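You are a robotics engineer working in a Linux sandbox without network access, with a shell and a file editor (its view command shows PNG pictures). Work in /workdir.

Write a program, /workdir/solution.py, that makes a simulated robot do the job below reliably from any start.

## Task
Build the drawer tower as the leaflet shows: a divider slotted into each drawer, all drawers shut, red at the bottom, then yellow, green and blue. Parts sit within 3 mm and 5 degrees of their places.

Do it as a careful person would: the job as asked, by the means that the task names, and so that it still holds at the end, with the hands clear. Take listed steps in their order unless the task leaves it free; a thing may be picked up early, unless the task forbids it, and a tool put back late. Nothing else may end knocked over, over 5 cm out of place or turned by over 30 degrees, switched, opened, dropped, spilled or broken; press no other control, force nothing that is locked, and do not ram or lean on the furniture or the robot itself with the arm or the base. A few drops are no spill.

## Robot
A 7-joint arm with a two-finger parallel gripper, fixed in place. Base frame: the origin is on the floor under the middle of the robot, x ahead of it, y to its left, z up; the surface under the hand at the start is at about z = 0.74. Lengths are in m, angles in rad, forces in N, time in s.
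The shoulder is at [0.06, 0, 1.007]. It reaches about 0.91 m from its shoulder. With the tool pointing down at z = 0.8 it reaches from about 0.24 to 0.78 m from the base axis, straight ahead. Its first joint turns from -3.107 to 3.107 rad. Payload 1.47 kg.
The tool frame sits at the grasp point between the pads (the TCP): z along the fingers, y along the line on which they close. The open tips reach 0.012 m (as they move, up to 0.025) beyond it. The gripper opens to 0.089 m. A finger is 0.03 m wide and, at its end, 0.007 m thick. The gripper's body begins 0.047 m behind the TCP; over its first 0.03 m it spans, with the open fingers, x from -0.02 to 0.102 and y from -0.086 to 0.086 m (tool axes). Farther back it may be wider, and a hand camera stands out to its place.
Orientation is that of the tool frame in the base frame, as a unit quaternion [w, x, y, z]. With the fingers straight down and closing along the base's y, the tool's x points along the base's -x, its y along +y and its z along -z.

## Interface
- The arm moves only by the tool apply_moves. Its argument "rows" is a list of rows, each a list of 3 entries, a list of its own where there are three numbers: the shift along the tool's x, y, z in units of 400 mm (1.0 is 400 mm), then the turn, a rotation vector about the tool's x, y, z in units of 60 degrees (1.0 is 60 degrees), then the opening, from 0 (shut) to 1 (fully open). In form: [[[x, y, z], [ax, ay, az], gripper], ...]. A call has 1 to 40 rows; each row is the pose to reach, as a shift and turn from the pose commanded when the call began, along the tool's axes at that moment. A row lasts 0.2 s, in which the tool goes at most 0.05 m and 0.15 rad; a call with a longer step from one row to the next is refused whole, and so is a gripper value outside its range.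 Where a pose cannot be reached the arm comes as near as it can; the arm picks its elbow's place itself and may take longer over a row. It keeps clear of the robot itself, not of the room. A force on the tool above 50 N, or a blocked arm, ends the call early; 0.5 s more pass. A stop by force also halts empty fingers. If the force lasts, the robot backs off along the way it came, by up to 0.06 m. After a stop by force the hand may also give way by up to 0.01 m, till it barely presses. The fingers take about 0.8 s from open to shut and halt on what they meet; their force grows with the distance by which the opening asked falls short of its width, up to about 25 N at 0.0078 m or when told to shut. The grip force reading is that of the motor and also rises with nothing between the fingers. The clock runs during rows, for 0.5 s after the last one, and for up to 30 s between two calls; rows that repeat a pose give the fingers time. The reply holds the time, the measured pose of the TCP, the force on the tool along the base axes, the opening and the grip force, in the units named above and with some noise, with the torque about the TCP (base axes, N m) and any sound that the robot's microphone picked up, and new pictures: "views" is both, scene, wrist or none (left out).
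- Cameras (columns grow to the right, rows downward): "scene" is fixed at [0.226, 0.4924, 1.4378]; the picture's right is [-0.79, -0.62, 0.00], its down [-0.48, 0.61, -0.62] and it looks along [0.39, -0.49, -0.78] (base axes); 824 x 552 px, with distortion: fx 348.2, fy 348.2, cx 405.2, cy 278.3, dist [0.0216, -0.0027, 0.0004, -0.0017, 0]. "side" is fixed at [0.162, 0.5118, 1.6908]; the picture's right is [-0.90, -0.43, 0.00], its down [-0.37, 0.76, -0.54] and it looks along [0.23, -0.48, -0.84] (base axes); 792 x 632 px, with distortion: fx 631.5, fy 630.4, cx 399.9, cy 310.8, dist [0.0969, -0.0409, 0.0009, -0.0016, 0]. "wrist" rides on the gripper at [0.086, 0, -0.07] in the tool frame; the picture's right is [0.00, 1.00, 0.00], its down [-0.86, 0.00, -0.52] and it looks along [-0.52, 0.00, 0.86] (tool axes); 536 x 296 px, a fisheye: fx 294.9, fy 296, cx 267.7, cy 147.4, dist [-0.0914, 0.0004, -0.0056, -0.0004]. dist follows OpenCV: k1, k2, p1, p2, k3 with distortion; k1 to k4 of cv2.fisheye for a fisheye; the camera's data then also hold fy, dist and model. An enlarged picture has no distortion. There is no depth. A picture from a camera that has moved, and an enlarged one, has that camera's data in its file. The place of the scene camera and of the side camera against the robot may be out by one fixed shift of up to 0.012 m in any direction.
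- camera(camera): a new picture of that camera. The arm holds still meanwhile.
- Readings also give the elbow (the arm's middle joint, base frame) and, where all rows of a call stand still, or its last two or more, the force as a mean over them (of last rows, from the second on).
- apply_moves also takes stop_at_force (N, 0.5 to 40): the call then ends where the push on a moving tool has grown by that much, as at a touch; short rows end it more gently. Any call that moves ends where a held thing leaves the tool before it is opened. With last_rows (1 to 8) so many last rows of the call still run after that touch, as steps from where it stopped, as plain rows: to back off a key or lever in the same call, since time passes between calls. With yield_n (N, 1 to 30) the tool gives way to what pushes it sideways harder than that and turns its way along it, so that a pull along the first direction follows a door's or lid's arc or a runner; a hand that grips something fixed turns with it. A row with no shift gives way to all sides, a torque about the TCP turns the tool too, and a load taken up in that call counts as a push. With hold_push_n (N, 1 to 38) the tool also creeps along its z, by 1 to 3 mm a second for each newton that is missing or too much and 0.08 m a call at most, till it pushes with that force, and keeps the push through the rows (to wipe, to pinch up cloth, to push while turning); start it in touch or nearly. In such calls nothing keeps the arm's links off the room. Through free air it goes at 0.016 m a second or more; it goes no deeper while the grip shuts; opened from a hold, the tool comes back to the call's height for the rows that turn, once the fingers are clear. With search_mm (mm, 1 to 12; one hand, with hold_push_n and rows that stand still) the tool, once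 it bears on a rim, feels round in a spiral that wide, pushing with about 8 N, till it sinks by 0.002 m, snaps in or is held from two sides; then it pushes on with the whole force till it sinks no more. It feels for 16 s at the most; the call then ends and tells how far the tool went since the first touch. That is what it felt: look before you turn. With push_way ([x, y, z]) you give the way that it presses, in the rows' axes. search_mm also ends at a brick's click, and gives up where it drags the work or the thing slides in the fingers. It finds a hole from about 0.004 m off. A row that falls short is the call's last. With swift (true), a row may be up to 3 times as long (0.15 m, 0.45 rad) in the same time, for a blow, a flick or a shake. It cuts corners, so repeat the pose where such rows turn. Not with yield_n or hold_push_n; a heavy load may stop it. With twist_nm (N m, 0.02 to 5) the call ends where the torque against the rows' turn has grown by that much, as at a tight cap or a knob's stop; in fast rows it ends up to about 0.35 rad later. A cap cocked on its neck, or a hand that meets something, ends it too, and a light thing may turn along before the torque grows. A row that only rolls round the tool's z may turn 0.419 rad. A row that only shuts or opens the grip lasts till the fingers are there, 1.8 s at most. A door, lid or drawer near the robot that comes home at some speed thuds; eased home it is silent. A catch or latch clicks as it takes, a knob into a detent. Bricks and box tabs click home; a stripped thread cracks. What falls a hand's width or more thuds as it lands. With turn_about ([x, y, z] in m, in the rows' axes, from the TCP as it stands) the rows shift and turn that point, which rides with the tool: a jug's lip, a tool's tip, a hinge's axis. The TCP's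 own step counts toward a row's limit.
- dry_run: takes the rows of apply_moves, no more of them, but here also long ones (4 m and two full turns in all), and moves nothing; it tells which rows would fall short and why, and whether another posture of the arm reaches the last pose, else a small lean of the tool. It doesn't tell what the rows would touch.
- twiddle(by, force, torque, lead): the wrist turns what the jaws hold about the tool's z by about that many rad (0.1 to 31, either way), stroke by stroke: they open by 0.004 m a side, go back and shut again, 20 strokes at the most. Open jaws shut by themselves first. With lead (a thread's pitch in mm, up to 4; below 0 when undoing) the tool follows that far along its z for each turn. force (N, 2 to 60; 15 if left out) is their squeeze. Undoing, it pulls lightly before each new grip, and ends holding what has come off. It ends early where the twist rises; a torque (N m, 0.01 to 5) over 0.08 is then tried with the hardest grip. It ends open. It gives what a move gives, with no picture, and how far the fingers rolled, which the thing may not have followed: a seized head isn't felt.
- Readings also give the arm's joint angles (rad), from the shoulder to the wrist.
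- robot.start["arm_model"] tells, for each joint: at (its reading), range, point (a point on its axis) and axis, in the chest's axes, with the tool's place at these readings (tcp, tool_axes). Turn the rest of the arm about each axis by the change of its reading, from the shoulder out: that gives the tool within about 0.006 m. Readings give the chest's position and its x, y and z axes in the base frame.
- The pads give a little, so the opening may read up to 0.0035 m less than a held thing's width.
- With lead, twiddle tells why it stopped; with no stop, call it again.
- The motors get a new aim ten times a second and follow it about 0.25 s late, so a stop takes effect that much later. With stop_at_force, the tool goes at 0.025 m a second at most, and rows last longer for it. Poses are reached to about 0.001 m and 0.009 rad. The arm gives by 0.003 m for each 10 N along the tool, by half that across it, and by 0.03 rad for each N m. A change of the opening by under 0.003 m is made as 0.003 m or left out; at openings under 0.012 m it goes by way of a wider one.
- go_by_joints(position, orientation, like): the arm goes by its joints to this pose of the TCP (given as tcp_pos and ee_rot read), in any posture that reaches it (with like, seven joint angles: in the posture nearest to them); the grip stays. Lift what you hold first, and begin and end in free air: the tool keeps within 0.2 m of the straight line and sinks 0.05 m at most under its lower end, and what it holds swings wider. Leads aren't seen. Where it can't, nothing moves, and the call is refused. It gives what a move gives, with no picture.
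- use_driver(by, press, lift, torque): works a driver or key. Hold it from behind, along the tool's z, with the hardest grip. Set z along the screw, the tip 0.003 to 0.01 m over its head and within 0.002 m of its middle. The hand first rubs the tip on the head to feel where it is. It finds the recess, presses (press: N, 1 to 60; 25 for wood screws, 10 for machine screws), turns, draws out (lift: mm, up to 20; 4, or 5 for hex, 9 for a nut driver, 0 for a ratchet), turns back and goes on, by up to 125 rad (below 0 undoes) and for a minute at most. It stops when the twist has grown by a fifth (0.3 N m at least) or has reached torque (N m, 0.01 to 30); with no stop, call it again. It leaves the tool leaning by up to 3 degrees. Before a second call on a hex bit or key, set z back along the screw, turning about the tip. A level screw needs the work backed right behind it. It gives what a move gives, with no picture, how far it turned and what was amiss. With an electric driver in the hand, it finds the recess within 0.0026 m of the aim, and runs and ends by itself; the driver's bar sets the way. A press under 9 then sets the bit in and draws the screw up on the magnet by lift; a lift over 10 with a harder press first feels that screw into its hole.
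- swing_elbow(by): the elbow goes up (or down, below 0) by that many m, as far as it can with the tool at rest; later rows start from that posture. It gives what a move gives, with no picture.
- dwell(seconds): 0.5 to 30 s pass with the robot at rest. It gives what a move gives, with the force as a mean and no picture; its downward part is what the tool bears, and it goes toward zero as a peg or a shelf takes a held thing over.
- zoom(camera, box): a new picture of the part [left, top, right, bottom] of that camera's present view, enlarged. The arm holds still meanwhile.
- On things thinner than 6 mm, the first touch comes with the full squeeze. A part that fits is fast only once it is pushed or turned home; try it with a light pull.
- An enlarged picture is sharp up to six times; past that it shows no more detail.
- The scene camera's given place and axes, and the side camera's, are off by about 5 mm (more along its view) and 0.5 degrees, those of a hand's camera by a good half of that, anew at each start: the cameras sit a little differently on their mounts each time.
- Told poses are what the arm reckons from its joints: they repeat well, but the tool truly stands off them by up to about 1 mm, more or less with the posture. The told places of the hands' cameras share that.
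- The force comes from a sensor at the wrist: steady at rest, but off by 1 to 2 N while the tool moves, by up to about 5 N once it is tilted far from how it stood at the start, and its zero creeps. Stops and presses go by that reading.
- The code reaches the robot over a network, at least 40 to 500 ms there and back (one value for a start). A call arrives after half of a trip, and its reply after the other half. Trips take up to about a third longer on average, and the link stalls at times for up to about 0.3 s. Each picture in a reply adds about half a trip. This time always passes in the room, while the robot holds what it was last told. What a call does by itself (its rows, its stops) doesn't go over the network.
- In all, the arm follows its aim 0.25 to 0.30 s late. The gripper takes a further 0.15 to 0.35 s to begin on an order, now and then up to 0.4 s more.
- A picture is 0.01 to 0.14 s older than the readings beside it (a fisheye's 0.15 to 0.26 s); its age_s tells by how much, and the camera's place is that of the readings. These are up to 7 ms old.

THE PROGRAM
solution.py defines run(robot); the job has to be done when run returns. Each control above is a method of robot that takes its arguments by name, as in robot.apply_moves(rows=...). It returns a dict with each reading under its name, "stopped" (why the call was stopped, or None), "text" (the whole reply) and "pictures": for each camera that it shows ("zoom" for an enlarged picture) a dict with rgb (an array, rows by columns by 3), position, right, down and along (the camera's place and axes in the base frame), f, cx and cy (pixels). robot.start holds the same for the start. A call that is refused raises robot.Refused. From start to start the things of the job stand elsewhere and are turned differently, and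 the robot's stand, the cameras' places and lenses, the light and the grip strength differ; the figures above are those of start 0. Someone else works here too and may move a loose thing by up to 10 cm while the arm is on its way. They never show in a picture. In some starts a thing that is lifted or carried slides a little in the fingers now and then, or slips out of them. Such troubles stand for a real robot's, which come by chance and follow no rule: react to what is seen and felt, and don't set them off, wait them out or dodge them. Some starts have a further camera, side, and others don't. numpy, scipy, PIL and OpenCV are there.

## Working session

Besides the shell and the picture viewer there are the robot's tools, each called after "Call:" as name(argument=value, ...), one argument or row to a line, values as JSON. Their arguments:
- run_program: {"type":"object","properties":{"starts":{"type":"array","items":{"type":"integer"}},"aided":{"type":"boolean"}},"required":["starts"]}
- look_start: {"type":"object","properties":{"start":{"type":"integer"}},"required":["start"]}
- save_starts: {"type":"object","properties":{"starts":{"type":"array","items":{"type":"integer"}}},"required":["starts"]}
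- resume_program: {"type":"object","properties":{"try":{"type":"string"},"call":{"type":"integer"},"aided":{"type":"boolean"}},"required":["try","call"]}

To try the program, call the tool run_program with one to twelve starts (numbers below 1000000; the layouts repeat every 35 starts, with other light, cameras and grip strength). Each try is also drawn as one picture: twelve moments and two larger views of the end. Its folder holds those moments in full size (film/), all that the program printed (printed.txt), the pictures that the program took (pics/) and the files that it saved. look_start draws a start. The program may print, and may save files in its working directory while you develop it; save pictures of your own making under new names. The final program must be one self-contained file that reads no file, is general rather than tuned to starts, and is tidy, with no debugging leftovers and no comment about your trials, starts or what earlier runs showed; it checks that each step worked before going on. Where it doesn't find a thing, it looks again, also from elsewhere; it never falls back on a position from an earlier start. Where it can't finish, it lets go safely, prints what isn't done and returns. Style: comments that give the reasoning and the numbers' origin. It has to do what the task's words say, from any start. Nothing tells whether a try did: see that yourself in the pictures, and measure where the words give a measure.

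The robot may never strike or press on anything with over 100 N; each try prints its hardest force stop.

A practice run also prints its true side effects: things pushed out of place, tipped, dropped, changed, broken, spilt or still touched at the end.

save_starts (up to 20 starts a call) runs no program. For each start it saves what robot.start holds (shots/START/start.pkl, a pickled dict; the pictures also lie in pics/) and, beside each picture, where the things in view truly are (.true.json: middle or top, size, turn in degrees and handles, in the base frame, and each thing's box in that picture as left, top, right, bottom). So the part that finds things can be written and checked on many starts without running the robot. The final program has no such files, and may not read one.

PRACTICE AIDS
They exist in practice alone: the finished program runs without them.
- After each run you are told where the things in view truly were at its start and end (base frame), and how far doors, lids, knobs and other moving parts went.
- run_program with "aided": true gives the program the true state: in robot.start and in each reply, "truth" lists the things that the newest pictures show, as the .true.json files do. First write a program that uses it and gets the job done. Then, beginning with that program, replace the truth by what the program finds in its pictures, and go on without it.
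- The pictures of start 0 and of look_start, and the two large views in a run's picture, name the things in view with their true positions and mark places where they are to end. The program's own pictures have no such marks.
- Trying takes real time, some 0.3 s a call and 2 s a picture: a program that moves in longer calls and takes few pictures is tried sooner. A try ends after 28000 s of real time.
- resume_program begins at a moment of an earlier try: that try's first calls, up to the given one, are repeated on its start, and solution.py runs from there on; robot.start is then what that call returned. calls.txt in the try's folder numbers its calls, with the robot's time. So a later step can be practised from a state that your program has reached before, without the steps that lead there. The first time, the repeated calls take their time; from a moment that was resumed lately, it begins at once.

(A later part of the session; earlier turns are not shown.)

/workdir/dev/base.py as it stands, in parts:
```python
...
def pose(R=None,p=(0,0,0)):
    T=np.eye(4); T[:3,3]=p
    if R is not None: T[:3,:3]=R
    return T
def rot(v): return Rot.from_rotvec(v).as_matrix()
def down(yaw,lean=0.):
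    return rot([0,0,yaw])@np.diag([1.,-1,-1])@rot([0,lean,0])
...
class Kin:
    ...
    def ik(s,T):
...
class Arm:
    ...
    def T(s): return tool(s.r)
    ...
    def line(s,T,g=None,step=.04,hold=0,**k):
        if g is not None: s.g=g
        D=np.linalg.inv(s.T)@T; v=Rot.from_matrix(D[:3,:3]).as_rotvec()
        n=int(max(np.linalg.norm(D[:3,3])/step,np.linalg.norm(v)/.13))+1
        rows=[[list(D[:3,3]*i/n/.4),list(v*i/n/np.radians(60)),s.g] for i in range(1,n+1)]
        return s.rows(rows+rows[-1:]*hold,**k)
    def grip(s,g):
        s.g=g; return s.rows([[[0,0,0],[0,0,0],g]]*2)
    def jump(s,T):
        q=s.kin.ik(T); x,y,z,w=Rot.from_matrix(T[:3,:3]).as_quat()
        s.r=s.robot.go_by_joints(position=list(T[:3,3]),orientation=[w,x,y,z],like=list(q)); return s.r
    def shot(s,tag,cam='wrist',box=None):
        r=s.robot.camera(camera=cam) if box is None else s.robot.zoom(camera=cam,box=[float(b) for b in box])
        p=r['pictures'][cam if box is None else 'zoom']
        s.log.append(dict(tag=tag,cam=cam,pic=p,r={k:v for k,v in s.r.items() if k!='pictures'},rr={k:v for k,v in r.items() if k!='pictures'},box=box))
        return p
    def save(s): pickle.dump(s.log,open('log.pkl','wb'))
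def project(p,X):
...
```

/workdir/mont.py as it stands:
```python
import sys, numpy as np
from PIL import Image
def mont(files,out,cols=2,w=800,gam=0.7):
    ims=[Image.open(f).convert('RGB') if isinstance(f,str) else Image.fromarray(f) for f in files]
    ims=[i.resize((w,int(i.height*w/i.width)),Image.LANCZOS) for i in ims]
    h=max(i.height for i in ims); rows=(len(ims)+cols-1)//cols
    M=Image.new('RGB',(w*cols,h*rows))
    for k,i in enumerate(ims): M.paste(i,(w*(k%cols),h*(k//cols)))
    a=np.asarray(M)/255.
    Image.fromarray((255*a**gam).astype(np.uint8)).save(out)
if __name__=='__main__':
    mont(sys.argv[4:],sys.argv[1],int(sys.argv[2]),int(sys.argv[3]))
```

View /workdir/m1.png

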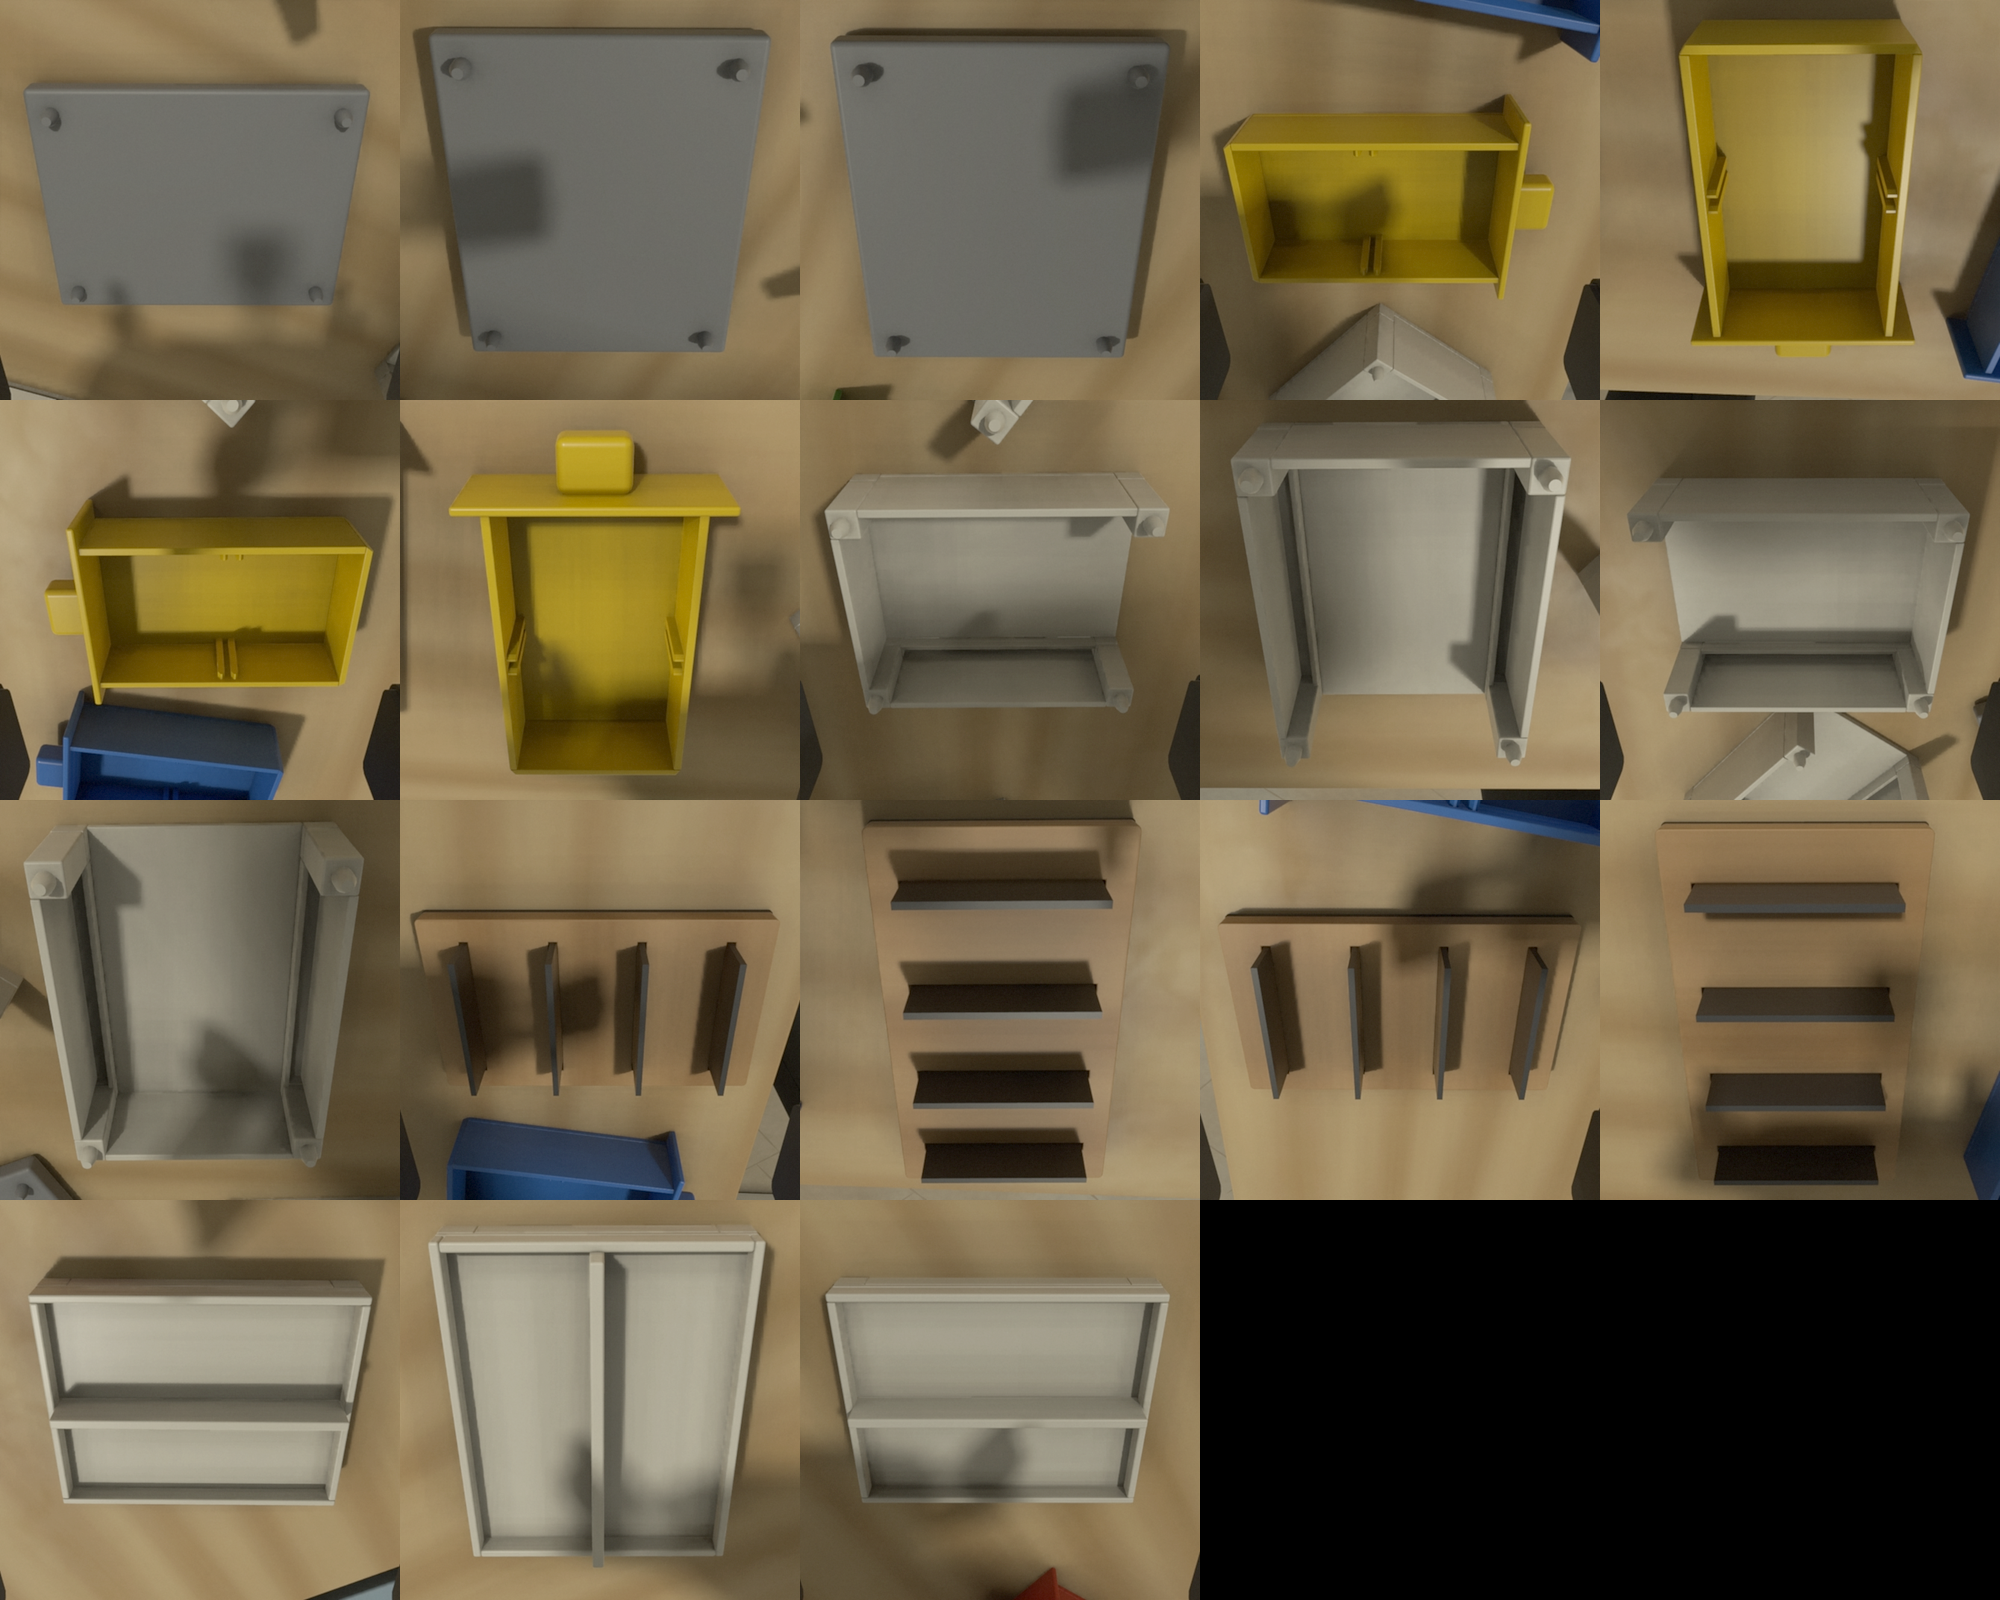

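View /workdir/m2.png

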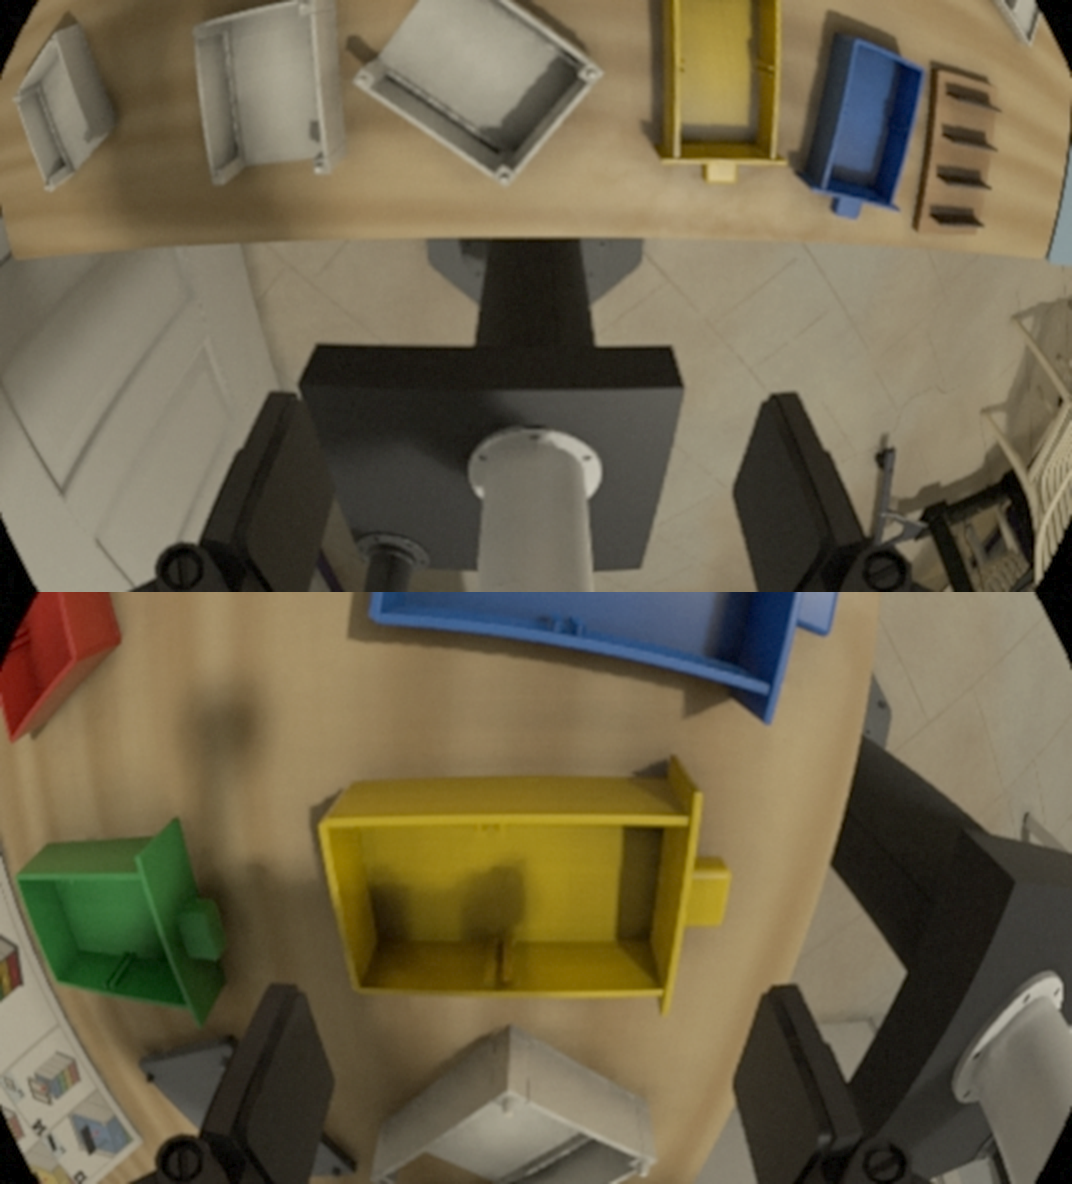

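```bash
cd /workdir; cat > dev/dims.py <<'E'
import sys; sys.path.insert(0,'/workdir'); sys.path.insert(0,'/workdir/dev')
from base import *
from mont import mont
from scipy.optimize import least_squares
def mir(b): return [b,[-b[1],-b[0],*b[2:]]]
def miry(b): return [b,[b[0],b[1],-b[3],-b[2],*b[4:]]]
def four(b): return [c for a in mir(b) for c in miry(a)]
def frame(w=47,l=59,h=40,t=3,px=12,py=12,fl=2.5,tb=3,rx=35,rt=2,rh=7):
    return four([w-px,w,l-py,l,0,h])+mir([w-t,w,-l+py,l-py,0,h])+[[-w+px,w-px,l-tb,l,0,h],[-rx,rx,-l,l,0,fl]]+mir([rx,rx+rt,-l+py,l-py,0,rh])
def drawer(w=34.5,yb=67,yf=-48,h=32,t=2.5,tb=2.5,fl=2,pw=44,pt=3,ph=35,kw=12,ky=-67,k0=12,k1=22,sy=9,sg=1.5,rt=2,rd=3.5,rh=28):
    return mir([w-t,w,yf,yb,0,h])+[[-w+t,w-t,yb-tb,yb,0,h],[-w+t,w-t,yf,yb-tb,0,fl],[-pw,pw,yf-pt,yf,0,ph],[-kw,kw,ky,yf-pt,k0,k1]]+mir([w-t-rd,w-t,sy+sg,sy+sg+rt,fl,rh])+mir([w-t-rd,w-t,sy-sg-rt,sy-sg,fl,rh])
def cover(w=47,l=59,fl=11,h=18,t=3,rw=2,rl=56,rh=28,rx=0):
    return [[-w,w,-l,l,0,fl],[rx-rw,rx+rw,-rl,rl,fl,rh]]+mir([w-t,w,-l,l,fl,h])+miry([-w+t,w-t,l-t,l,fl,h])
def plate(w=51,l=63,h=12): return [[-w,w,-l,l,0,h]]
def block(w=42,l=72,h=13,dw=31.5,dt=1.2,dh=32,s=36): return [[-w,w,-l,l,0,h]]+[[-dw,dw,k*s-dt,k*s+dt,h,dh] for k in(-1.5,-.5,.5,1.5)]
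def samples(B,step=2.):
    B=np.array(B,float).reshape(-1,3,2); out=[]
    for i,b in enumerate(B):
        for a in range(3):
            n=max(1,int((b[a,1]-b[a,0])/step)); o=[k for k in range(3) if k!=a]
            for u in(0,1):
                for v in(0,1):
                    for t in (np.arange(n)+.5)/n:
                        f=np.zeros(3); f[a]=t; f[o[0]]=u; f[o[1]]=v; out.append([i,a,*f])
    S=np.array(out); P=pts(B,S); ax=S[:,1].astype(int); E=np.eye(3); n=0
    for u in(-1,1):
        for v in(-1,1):
            Q=P+.2*(u*E[(ax+1)%3]+v*E[(ax+2)%3]); n=n+((Q[:,None]>B[:,:,0])&(Q[:,None]<B[:,:,1])).all(2).any(1)
    return S[(n==1)|(n==3)]
def pts(B,S):
    B=np.array(B,float).reshape(-1,3,2)[S[:,0].astype(int)]; return B[:,:,0]+S[:,2:]*(B[:,:,1]-B[:,:,0])
def visible(B,P,eye):
    B=np.array(B,float).reshape(-1,3,2); d=eye-P; d/=np.linalg.norm(d,axis=1)[:,None]; O=P+d*.5
    t0=(B[None,:,:,0]+.02-O[:,None])/d[:,None]; t1=(B[None,:,:,1]-.02-O[:,None])/d[:,None]
    a=np.minimum(t0,t1).max(2); b=np.maximum(t0,t1).min(2); return ~((b>np.maximum(a,0))).any(1)
def cam(p,c):
    R=np.array([p['right'],p['down'],p['along']]).T; R=Rot.from_matrix(R).as_matrix(); R2=R@rot(c[:3]*1e-3)
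    return dict(p,position=p['position']+R@c[3:]*1e-3,right=R2[:,0],down=R2[:,1],along=R2[:,2])
def world(P,q): return (P@rot([0,0,np.radians(q[2])]).T+[q[0],q[1],740])*1e-3
def find(img,uv,nr,rng):
    s=np.arange(-rng-1,rng+1.01,.5); tg=np.c_[-nr[:,1],nr[:,0]]; pr=0
    for k in(-2,0,2):
        X=(uv[:,None]+s[None,:,None]*nr[:,None]+k*tg[:,None]).astype(np.float32); pr=pr+cv2.remap(img,X[...,0],X[...,1],cv2.INTER_LINEAR)/3
    g=np.linalg.norm(pr[:,2:]-pr[:,:-2],axis=2); s=s[1:-1]
    pk=(g[:,1:-1]>=g[:,2:])&(g[:,1:-1]>g[:,:-2]); sc=np.where(pk,g[:,1:-1]**.5*np.exp(-.5*(s[1:-1]/rng*1.5)**2),0); i=sc.argmax(1)+1; r=np.arange(len(i))
    a,b,c=g[r,i-1],g[r,i],g[r,i+1]; off=s[i]+.25*(a-c)/np.minimum(a-2*b+c,-1e-6)
    return off,np.where(sc.max(1)>0,b,0)
if __name__=='__main__':
    import inspect
    L=pickle.load(open('/workdir/runs/004_start0/log.pkl','rb')); Z=[l for l in L if l['tag'][-1]=='zoom']
    fn={'weighted foot plate':plate,'yellow stacking drawer':drawer,'tier frame':frame,'divider block':block,'tower top cover':cover}
    q0={'weighted foot plate':[597,64,-155],'yellow stacking drawer':[424,-120,-87],'tier frame':[429,179,-90],'divider block':[397,-359,-87],'tower top cover':[603,-436,60]}
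    names=list(fn); d0={n:{k:v.default for k,v in inspect.signature(fn[n]).parameters.items()} for n in names}
    x0=np.r_[np.zeros(6),np.concatenate([np.r_[q0[n],list(d0[n].values())] for n in names]),np.zeros(6*len(Z))]; x=x0.copy()
    def un(x):
        k=6;o={}
        for n in names: m=len(d0[n]); o[n]=(x[k:k+3],dict(zip(d0[n],x[k+3:k+3+m]))); k+=3+m
        return x[:6],o,x[k:].reshape(-1,6)
    N=len(x0)-6*len(Z); sig=np.r_[np.full(N,1.5),np.tile([.3,.3,.3,.3,.3,.3],len(Z))]; sig[:6]=5
    imgs=[cv2.GaussianBlur(np.sqrt(l['pic']['rgb'].astype(np.float32))*16,(0,0),.8) for l in Z]
    for it,rng in enumerate([14,12,10,8,6,5,4,4,3,3,3,3]):
        c,o,pv=un(x); obs=[]
        for j,l in enumerate(Z):
            n=l['tag'][0]; q,d=o[n]; B=fn[n](**d); S=samples(B,3); p=cam(cam(l['pic'],c),pv[j]); P=pts(B,S)
            eye=(p['position']*1e3-[q[0],q[1],740])@rot([0,0,np.radians(q[2])]); m=visible(B,P,eye)&(P[:,2]>.1); S=S[m];P=P[m]
            uv=project(p,world(P,q)); t=project(p,world(P+np.eye(3)[S[:,1].astype(int)]*.1,q))-uv; t/=np.linalg.norm(t,axis=1)[:,None]; nr=np.c_[t[:,1],-t[:,0]]
            off,g=find(imgs[j],uv,nr,rng); m=g>2.5
            obs.append((S[m],nr[m],((uv+off[:,None]*nr)*nr).sum(1)[m],np.minimum(g[m]/8,1)))
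        def res(x):
            c,o,pv=un(x); r=[]
            for j,l in enumerate(Z):
                n=l['tag'][0]; q,d=o[n]; S,nr,tg,w=obs[j]
                r.append(w*((project(cam(cam(l['pic'],c),pv[j]),world(pts(fn[n](**d),S),q))*nr).sum(1)-tg))
            return np.concatenate(r)
        r=res(x); J=np.zeros((len(r),len(x)))
        for k in range(N): e=np.zeros(len(x)); e[k]=.01; J[:,k]=(res(x+e)-r)/.01
        own=np.concatenate([np.full(len(ob[0]),j) for j,ob in enumerate(obs)])
        for k in range(6):
            e=np.zeros(len(x)); e[N+k::6]=.01; J[np.arange(len(r)),N+6*own+k]=(res(x+e)-r)/.01
        dx=np.zeros(len(x)); sg=sig.copy()
        if it<4:
            k=6
            for n in names: sg[k+3:k+3+len(d0[n])]=.05; k+=3+len(d0[n])
        for k in range(6):
            w=1/(1+((r+J@dx)/(rng/4))**2)/8; dx=-np.linalg.solve(J.T@(J*w[:,None])+np.diag(1/sg**2),J.T@(w*r)+(x-x0)/sg**2)
        x+=dx; print(it,np.median(np.abs(r)),np.round(x[:6],2))
    c,o,pv=un(x); np.set_printoptions(suppress=True,linewidth=150); print(np.round(pv.std(0),2))
    for n in names: print(n,np.round(o[n][0],2),{k:round(float(v),2) for k,v in o[n][1].items()})
    pickle.dump((c,o,pv),open('/workdir/dev/dims.pkl','wb'))
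    out=[]
    for j,l in enumerate(Z):
        n=l['tag'][0]; q,d=o[n]; B=fn[n](**d); S=samples(B,1.5); p=cam(cam(l['pic'],c),pv[j]); P=pts(B,S)
        eye=(p['position']*1e3-[q[0],q[1],740])@rot([0,0,np.radians(q[2])]); P=P[visible(B,P,eye)]
        im=cv2.resize(l['pic']['rgb'],None,fx=2,fy=2,interpolation=cv2.INTER_CUBIC)
        for u in project(p,world(P,q)): cv2.circle(im,(int(round(2*u[0]+.5)),int(round(2*u[1]+.5))),1,(255,0,255),-1)
        out.append(im)
    mont([out[i] for i in(5,6,8,9)],'/workdir/m1.png',2,900); mont([out[i] for i in(1,12,16,17)],'/workdir/m2.png',2,900)
E
time python3 dev/dims.py
```

```text
0 2.9854212389327586 [-1.24  0.11 -0.16  0.44  0.27  0.05]
1 0.9604235272854567 [-1.68  0.67  0.16  0.39  0.22  0.14]
2 0.7919050753116679 [-1.3   0.57  0.11  0.41  0.31  0.17]
3 0.6608850061893463 [-1.37  0.57  0.01  0.41  0.29  0.17]
4 0.5573041290044785 [-1.22  0.32 -0.03  0.48  0.29  0.04]
5 0.3436598330735592 [-1.49  0.26 -0.07  0.49  0.25  0.15]
6 0.3205505987502677 [-1.66  0.26 -0.06  0.49  0.2   0.24]
7 0.30380041897296906 [-1.7   0.27 -0.05  0.48  0.19  0.26]
8 0.2983742877841351 [-1.9   0.33  0.02  0.47  0.16  0.28]
9 0.2812640368938446 [-1.98  0.35  0.04  0.47  0.14  0.25]
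10 0.28594496846198325 [-2.05  0.38  0.07  0.46  0.13  0.24]
11 0.2833203226327754 [-2.07  0.36  0.05  0.46  0.13  0.25]
[0.03 0.01 0.01 0.07 0.13 0.09]
weighted foot plate [ 597.5    63.01 -155.41] {'w': 50.74, 'l': 62.87, 'h': 11.16}
yellow stacking drawer [ 425.19 -120.85  -86.84] {'w': 35.31, 'yb': 66.09, 'yf': -47.6, 'h': 32.57, 't': 2.86, 'tb': 2.76, 'fl': 2.47, 'pw': 43.68, 'pt': 2.59, 'ph': 34.7, 'kw': 11.68, 'ky': -66.67, 'k0': 13.37, 'k1': 22.95, 'sy': 10.32, 'sg': 0.39, 'rt': 2.62, 'rd': 3.65, 'rh': 29.17}
tier frame [429.17 177.92 -89.63] {'w': 47.1, 'l': 59.05, 'h': 39.81, 't': 2.79, 'px': 10.84, 'py': 10.81, 'fl': 2.99, 'tb': 2.79, 'rx': 36.09, 'rt': 3.24, 'rh': 4.12}
divider block [ 397.61 -359.95  -86.94] {'w': 42.12, 'l': 72.12, 'h': 12.4, 'dw': 31.65, 'dt': 1.26, 'dh': 31.98, 's': 36.08}
tower top cover [ 603.14 -436.52   59.95] {'w': 47.05, 'l': 59.08, 'fl': 10.27, 'h': 18.77, 't': 2.7, 'rw': 1.93, 'rl': 56.0, 'rh': 27.77, 'rx': -0.01}
real	0m13.865s
user	0m15.137s
sys	0m0.835s
```

View /workdir/m1.png

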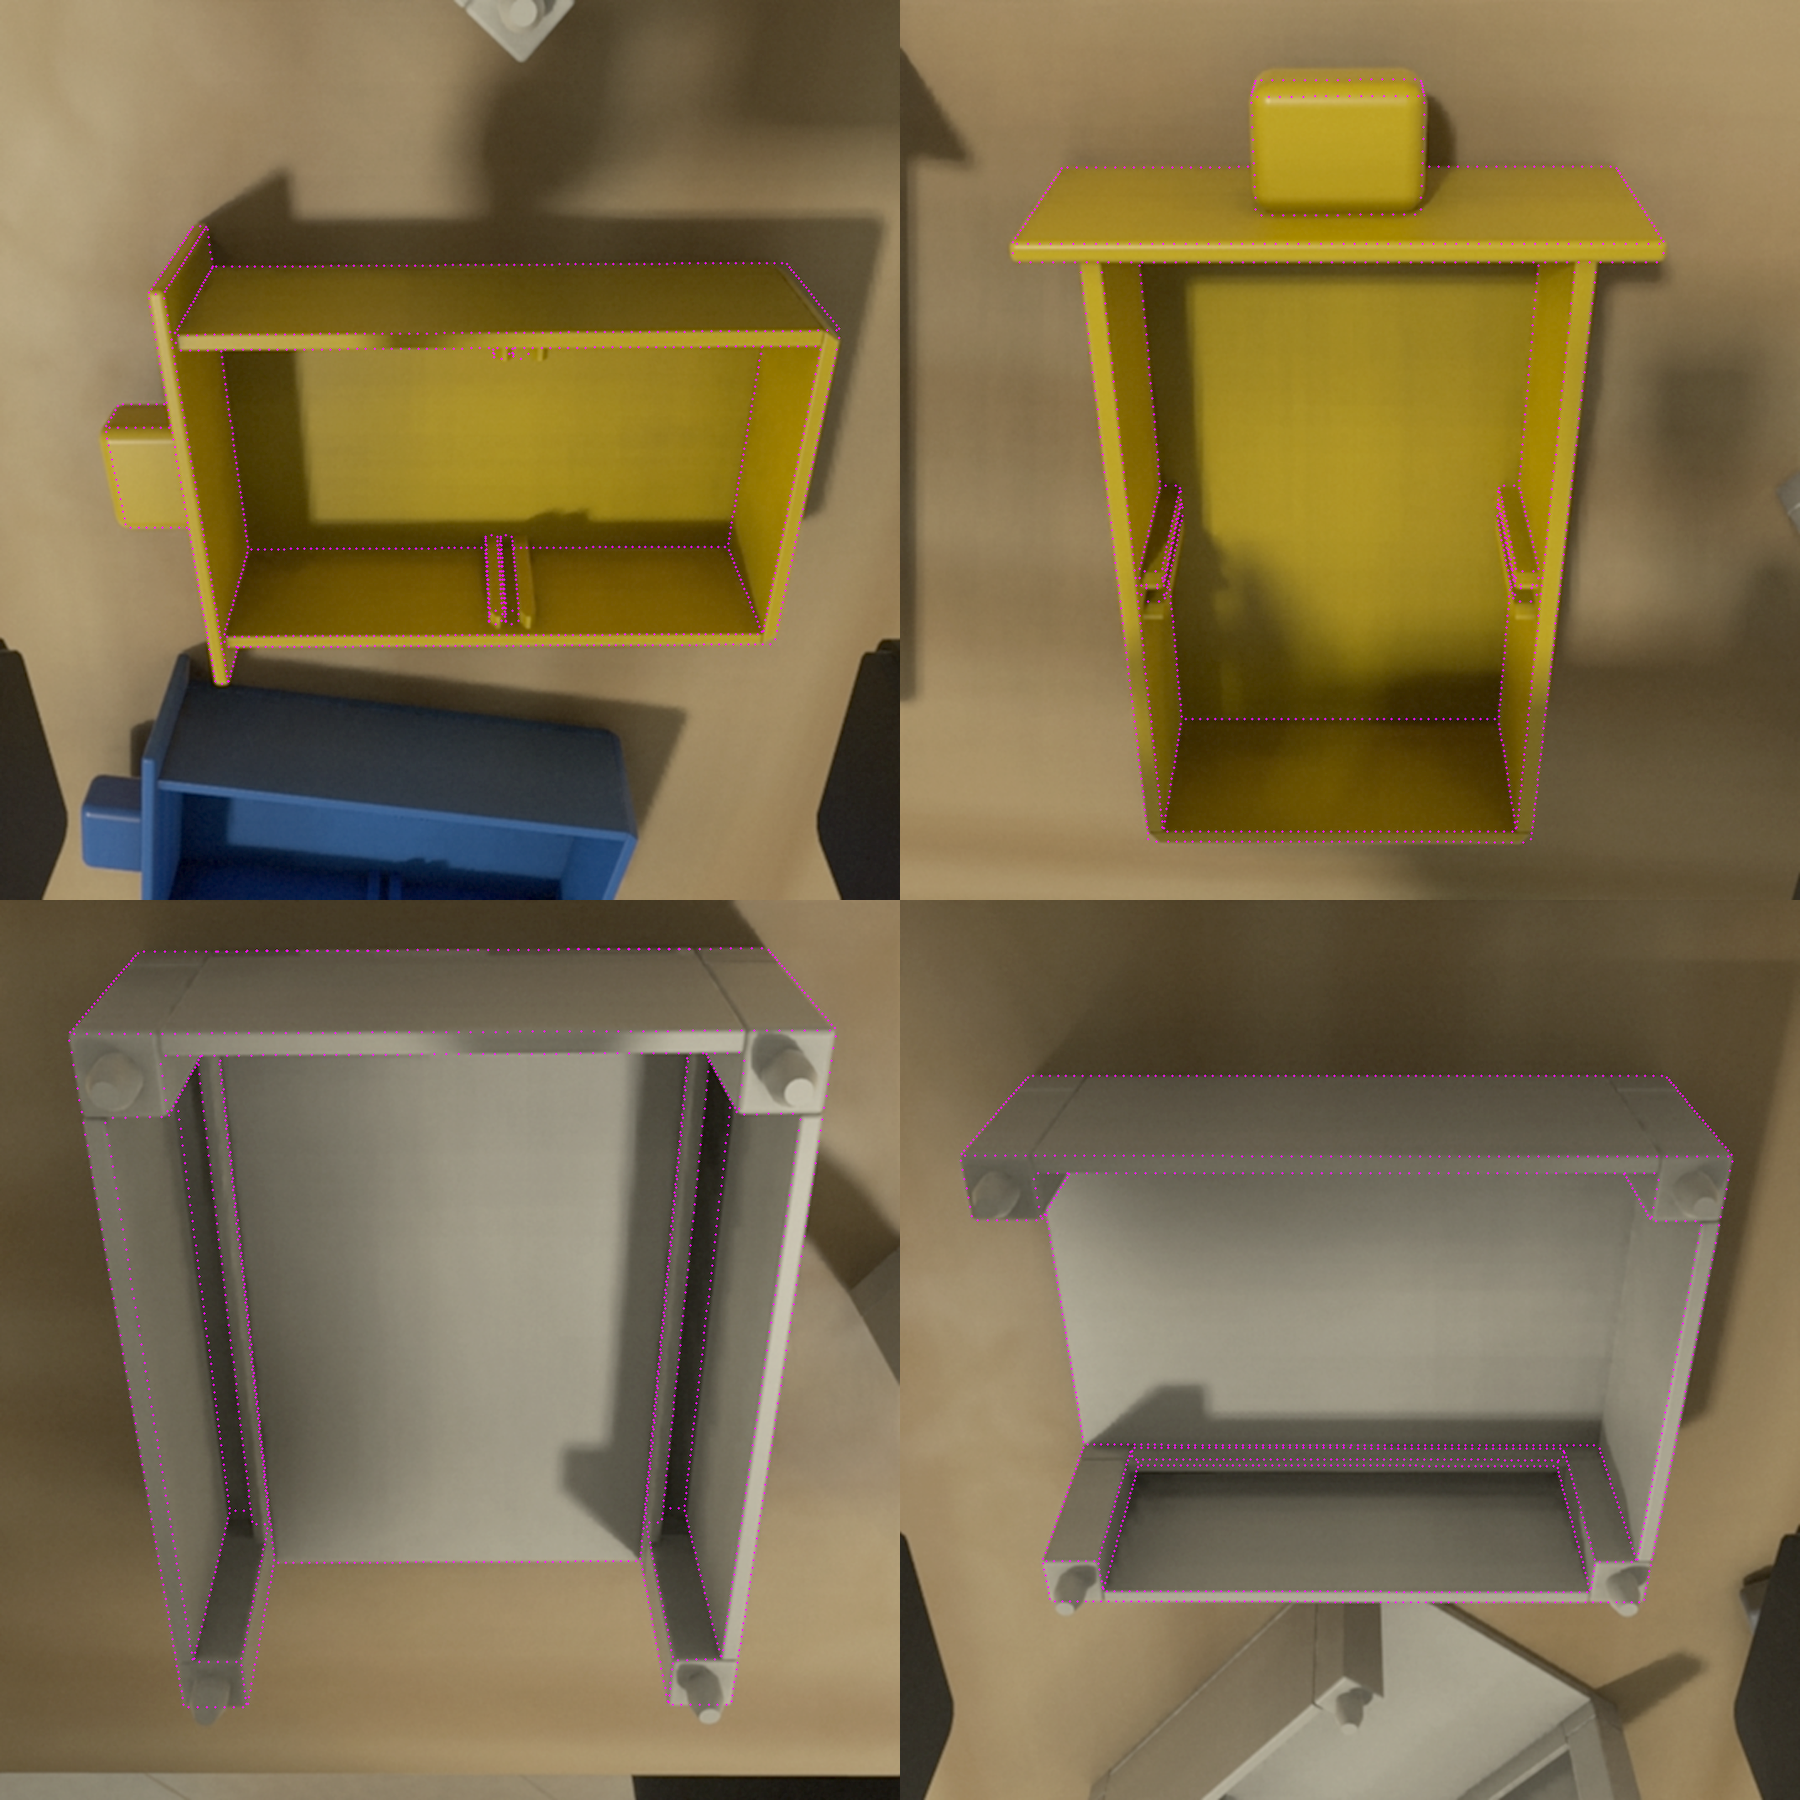

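```bash
cd /workdir; cat > dev/e2.py <<'E'
def run(robot):
    a=Arm(robot); np.set_printoptions(suppress=True)
    sc=robot.start['pictures']['scene']; al=sc['along']; yaw=np.arctan2(al[1],al[0])
    a.jump(pose(down(0),[.4,0,1.05]))
    def zz(tag,X,half,cam):
        p=a.shot(tag,cam) if cam=='wrist' else robot.start['pictures'][cam]
        u=project(p,X)[0]; h=half*p['f']/np.linalg.norm(X-p['position'])
        return a.shot(tag+'z',cam,[u[0]-h,u[1]-h,u[0]+h,u[1]+h])
    # gripper held square to the scene camera
    P=sc['position']+.42*al+.1*sc['down']*0
    Rz=np.array([-sc['along'],-sc['right'],sc['down']]).T
    if np.linalg.det(Rz)<0: Rz[:,1]*=-1
    T=pose(Rz,P); print(a.kin.ik(T))
    try:
        a.jump(T)
        for g in (1,.8,.3,.15,0):
            a.grip(g); print(g,a.r['grip_width'],a.r['gripper_force']); zz('grip%g'%g,a.T[:3,3]-.03*a.T[:3,2],.07,'scene'); a.shot('w%g'%g)
        a.line(a.T@pose(rot([0,0,np.pi/2])))
        zz('gripside',a.T[:3,3]-.08*a.T[:3,2]+.03*a.T[:3,0],.13,'scene')
    except Exception as e: print(e)
    a.jump(pose(down(0),[.5,.33,.9]))
    for g in (0,.15,.3,.5,.8,1):
        a.line(pose(down(0),[.62,.42,.8]),g=g,hold=5)
        a.line(pose(down(0),[.62,.42,.772]))
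        r=a.line(pose(down(0),[.62,.42,.745]),step=.002,stop_at_force=3); print(g,r['grip_width'],r['tcp_pos'],r['ft_force'],r['stopped'])
    print(r['text'])
    a.line(pose(down(0),[.62,.42,.9]))
    # slot close-ups
    Rd=rot([0,0,np.radians(-86.84)]); c=np.array([.42519,-.12085,.74])
    for dy,X in ((0,[-.031,.012,.02]),(90,[.031,.012,.02]),(270,[-.031,.012,.02])):
        yaw=np.radians(-86.84+dy); X=c+Rd@X
        T=pose(down(yaw),[*(X[:2]+(-.0 if dy==0 else -.065)*np.array([np.cos(yaw),np.sin(yaw)])),.82]); U=T.copy(); U[2,3]=.9
        a.jump(U); a.line(T); zz('slot%d'%dy,X,.022,'wrist'); a.line(U)
    X=np.array([.42917,.17792,.783])+rot([0,0,np.radians(-89.63)])@[.0415,-.0535,0]
    T=pose(down(0,-.5),X+[-.03,0,.06]); U=T.copy(); U[2,3]=.9
    a.jump(U); a.line(T); zz('peg',X,.015,'wrist'); a.line(U)
    a.save()
E
cat dev/base.py dev/e2.py > solution.py
```

```text
(no output)
```

Call:
run_program(
  starts=[0],
  aided=true,
)

```text
start 0: the program crashed; ended at 69 s after 48 calls; force stops 0; side effects: none; picture: runs/005_start0/film.png
truly, at the start (base frame, m): weighted foot plate middle [0.597, 0.064, 0.749], turned -155.0 degrees; tier frame middle [0.429, 0.179, 0.763], turned -90.0 degrees; red stacking drawer middle [0.653, -0.266, 0.757], turned 22.0 degrees; black divider middle [0.343, -0.362, 0.758], turned -87.0 degrees; tier frame middle [0.43, 0.035, 0.763], turned 142.0 degrees; yellow stacking drawer middle [0.424, -0.12, 0.757], turned -87.0 degrees; black divider middle [0.379, -0.36, 0.758], turned -87.0 degrees; tier frame middle [0.606, 0.253, 0.763], turned 2.0 degrees; green stacking drawer middle [0.62, -0.092, 0.757], turned -88.0 degrees; black divider middle [0.415, -0.358, 0.758], turned -87.0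 degrees; tier frame middle [0.459, 0.416, 0.763], turned -66.0 degrees; blue stacking drawer middle [0.403, -0.239, 0.757], turned -97.0 degrees; black divider middle [0.451, -0.356, 0.758], turned -87.0 degrees; tower top cover middle [0.603, -0.436, 0.754], turned 60.0 degrees; divider block middle [0.397, -0.359, 0.746], turned -87.0 degrees
truly, at the end (base frame, m): weighted foot plate middle [0.597, 0.064, 0.749], turned -155.0 degrees; tier frame middle [0.429, 0.179, 0.763], turned -90.0 degrees; red stacking drawer middle [0.653, -0.266, 0.757], turned 22.0 degrees; black divider middle [0.343, -0.362, 0.758], turned -87.0 degrees; tier frame middle [0.43, 0.035, 0.763], turned 142.0 degrees; yellow stacking drawer middle [0.424, -0.12, 0.757], turned -87.0 degrees; black divider middle [0.379, -0.36, 0.758], turned -87.0 degrees; tier frame middle [0.606, 0.253, 0.763], turned 2.0 degrees; green stacking drawer middle [0.62, -0.092, 0.757], turned -88.0 degrees; black divider middle [0.415, -0.358, 0.758], turned -87.0 degrees; tier frame middle [0.459, 0.416, 0.763], turned -66.0 degrees; blue stacking drawer middle [0.403, -0.239, 0.757], turned -97.0 degrees; black divider middle [0.451, -0.356, 0.758], turned -87.0 degrees; tower top cover middle [0.603, -0.436, 0.754], turned 60.0 degrees; divider block middle [0.397, -0.359, 0.746], turned -87.0 degrees
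ine, as far along as the tool got
0.3 0.0267 [0.6202, 0.4201, 0.7646] [-0.2, 0.0, 0.3] stopped in row 5: the force on the tool changed by as much as was asked; the commanded pose now lies on the row's line, as far along as the tool got
0.5 0.044 [0.6202, 0.4205, 0.7634] [-0.5, -0.1, 0.7] stopped in row 8: the force on the tool changed by as much as was asked; the commanded pose now lies on the row's line, as far along as the tool got
0.8 0.0708 [0.6197, 0.4205, 0.758] [-0.3, 0.1, 0.9] stopped in row 9: the force on the tool changed by as much as was asked; the commanded pose now lies on the row's line, as far along as the tool got
1 0.0888 [0.6199, 0.4206, 0.7522] [-0.5, -0.1, 1.0] stopped in row 14: the force on the tool changed by as much as was asked; the commanded pose now lies on the row's line, as far along as the tool got
clock: 57.0
tcp_pos: [0.6199, 0.4206, 0.7522]
ee_rot: [0.0, 1.0, -0.002, 0.001]
ft_force: [-0.5, -0.1, 1.0]
torque: [-0.05, -0.01, -0.02]
grip_width: 0.0888
gripper_force: 0.1
joint angles: [0.639, 1.105, 0.01, 0.956, -0.012, 1.079, 0.653]
elbow: [0.2891, 0.171, 1.092]
joints allow a turn about the tool's z of: [2.618, -4.014]
chest position: [0.0001, 0.0, 1.0069]
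chest axes: [[1.0, 0.0, 0.0], [0.0, 1.0, 0.0], [0.0, 0.0, 1.0]]
stopped in row 14: the force on the tool changed by as much as was asked; the commanded pose now lies on the row's line, as far along as the tool got
Traceback (most recent call last):
  File "solution.py", line 100, in run
    a.jump(U); a.line(T); zz('slot%d'%dy,X,.022,'wrist'); a.line(U)
                          ~~^^^^^^^^^^^^^^^^^^^^^^^^^^^^
  File "solution.py", line 75, in zz
    return a.shot(tag+'z',cam,[u[0]-h,u[1]-h,u[0]+h,u[1]+h])
           ~~~~~~^^^^^^^^^^^^^^^^^^^^^^^^^^^^^^^^^^^^^^^^^^^
  File "solution.py", line 53, in shot
    r=s.robot.camera(camera=cam) if box is None else s.robot.zoom(camera=cam,box=[float(b) for b in box])
                                                     ~~~~~~~~~~~~^^^^^^^^^^^^^^^^^^^^^^^^^^^^^^^^^^^^^^^^
Refused: -13.187269075925094 is not a number from 0 to 296
```

```bash
cd /workdir; head -12 runs/005_start0/printed.txt | cut -c1-200; ls runs/005_start0/pics/*zoom.png;  python3 mont.py m1.png 3 640 $(ls runs/005_start0/pics/*zoom.png)
sed -i 's/\[u\[0\]-h,u\[1\]-h,u\[0\]+h,u\[1\]+h\]/[max(0,u[0]-h),max(0,u[1]-h),u[0]+h,min(u[1]+h,p["rgb"].shape[0])]/; s/else -.065)/else -.05)/' dev/e2.py; cat dev/base.py dev/e2.py > solution.py
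```

```text
[ 0.27761566 -0.02761012  0.          1.85446509  0.81654601  1.69909562
 -2.01556353]
1 0.0888 0.0
0.8 0.0708 0.0
0.3 0.0267 0.1
0.15 0.0136 0.0
0 0.0 19.9
0 0.0 [0.621, 0.4202, 0.764] [-0.4, -0.2, 0.7] stopped in row 7: the force on the tool changed by as much as was asked; the commanded pose now lies on the row's line, as far along as the tool got
0.15 0.0127 [0.6198, 0.4199, 0.765] [-0.2, -0.1, 0.6] stopped in row 6: the force on the tool changed by as much as was asked; the commanded pose now lies on the row's line, as far along as the tool g
0.3 0.0267 [0.6202, 0.4201, 0.7646] [-0.2, 0.0, 0.3] stopped in row 5: the force on the tool changed by as much as was asked; the commanded pose now lies on the row's line, as far along as the tool go
0.5 0.044 [0.6202, 0.4205, 0.7634] [-0.5, -0.1, 0.7] stopped in row 8: the force on the tool changed by as much as was asked; the commanded pose now lies on the row's line, as far along as the tool go
0.8 0.0708 [0.6197, 0.4205, 0.758] [-0.3, 0.1, 0.9] stopped in row 9: the force on the tool changed by as much as was asked; the commanded pose now lies on the row's line, as far along as the tool got
runs/005_start0/pics/005_zoom.png
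runs/005_start0/pics/008_zoom.png
runs/005_start0/pics/012_zoom.png
runs/005_start0/pics/015_zoom.png
runs/005_start0/pics/018_zoom.png
runs/005_start0/pics/022_zoom.png
runs/005_start0/pics/053_zoom.png
```

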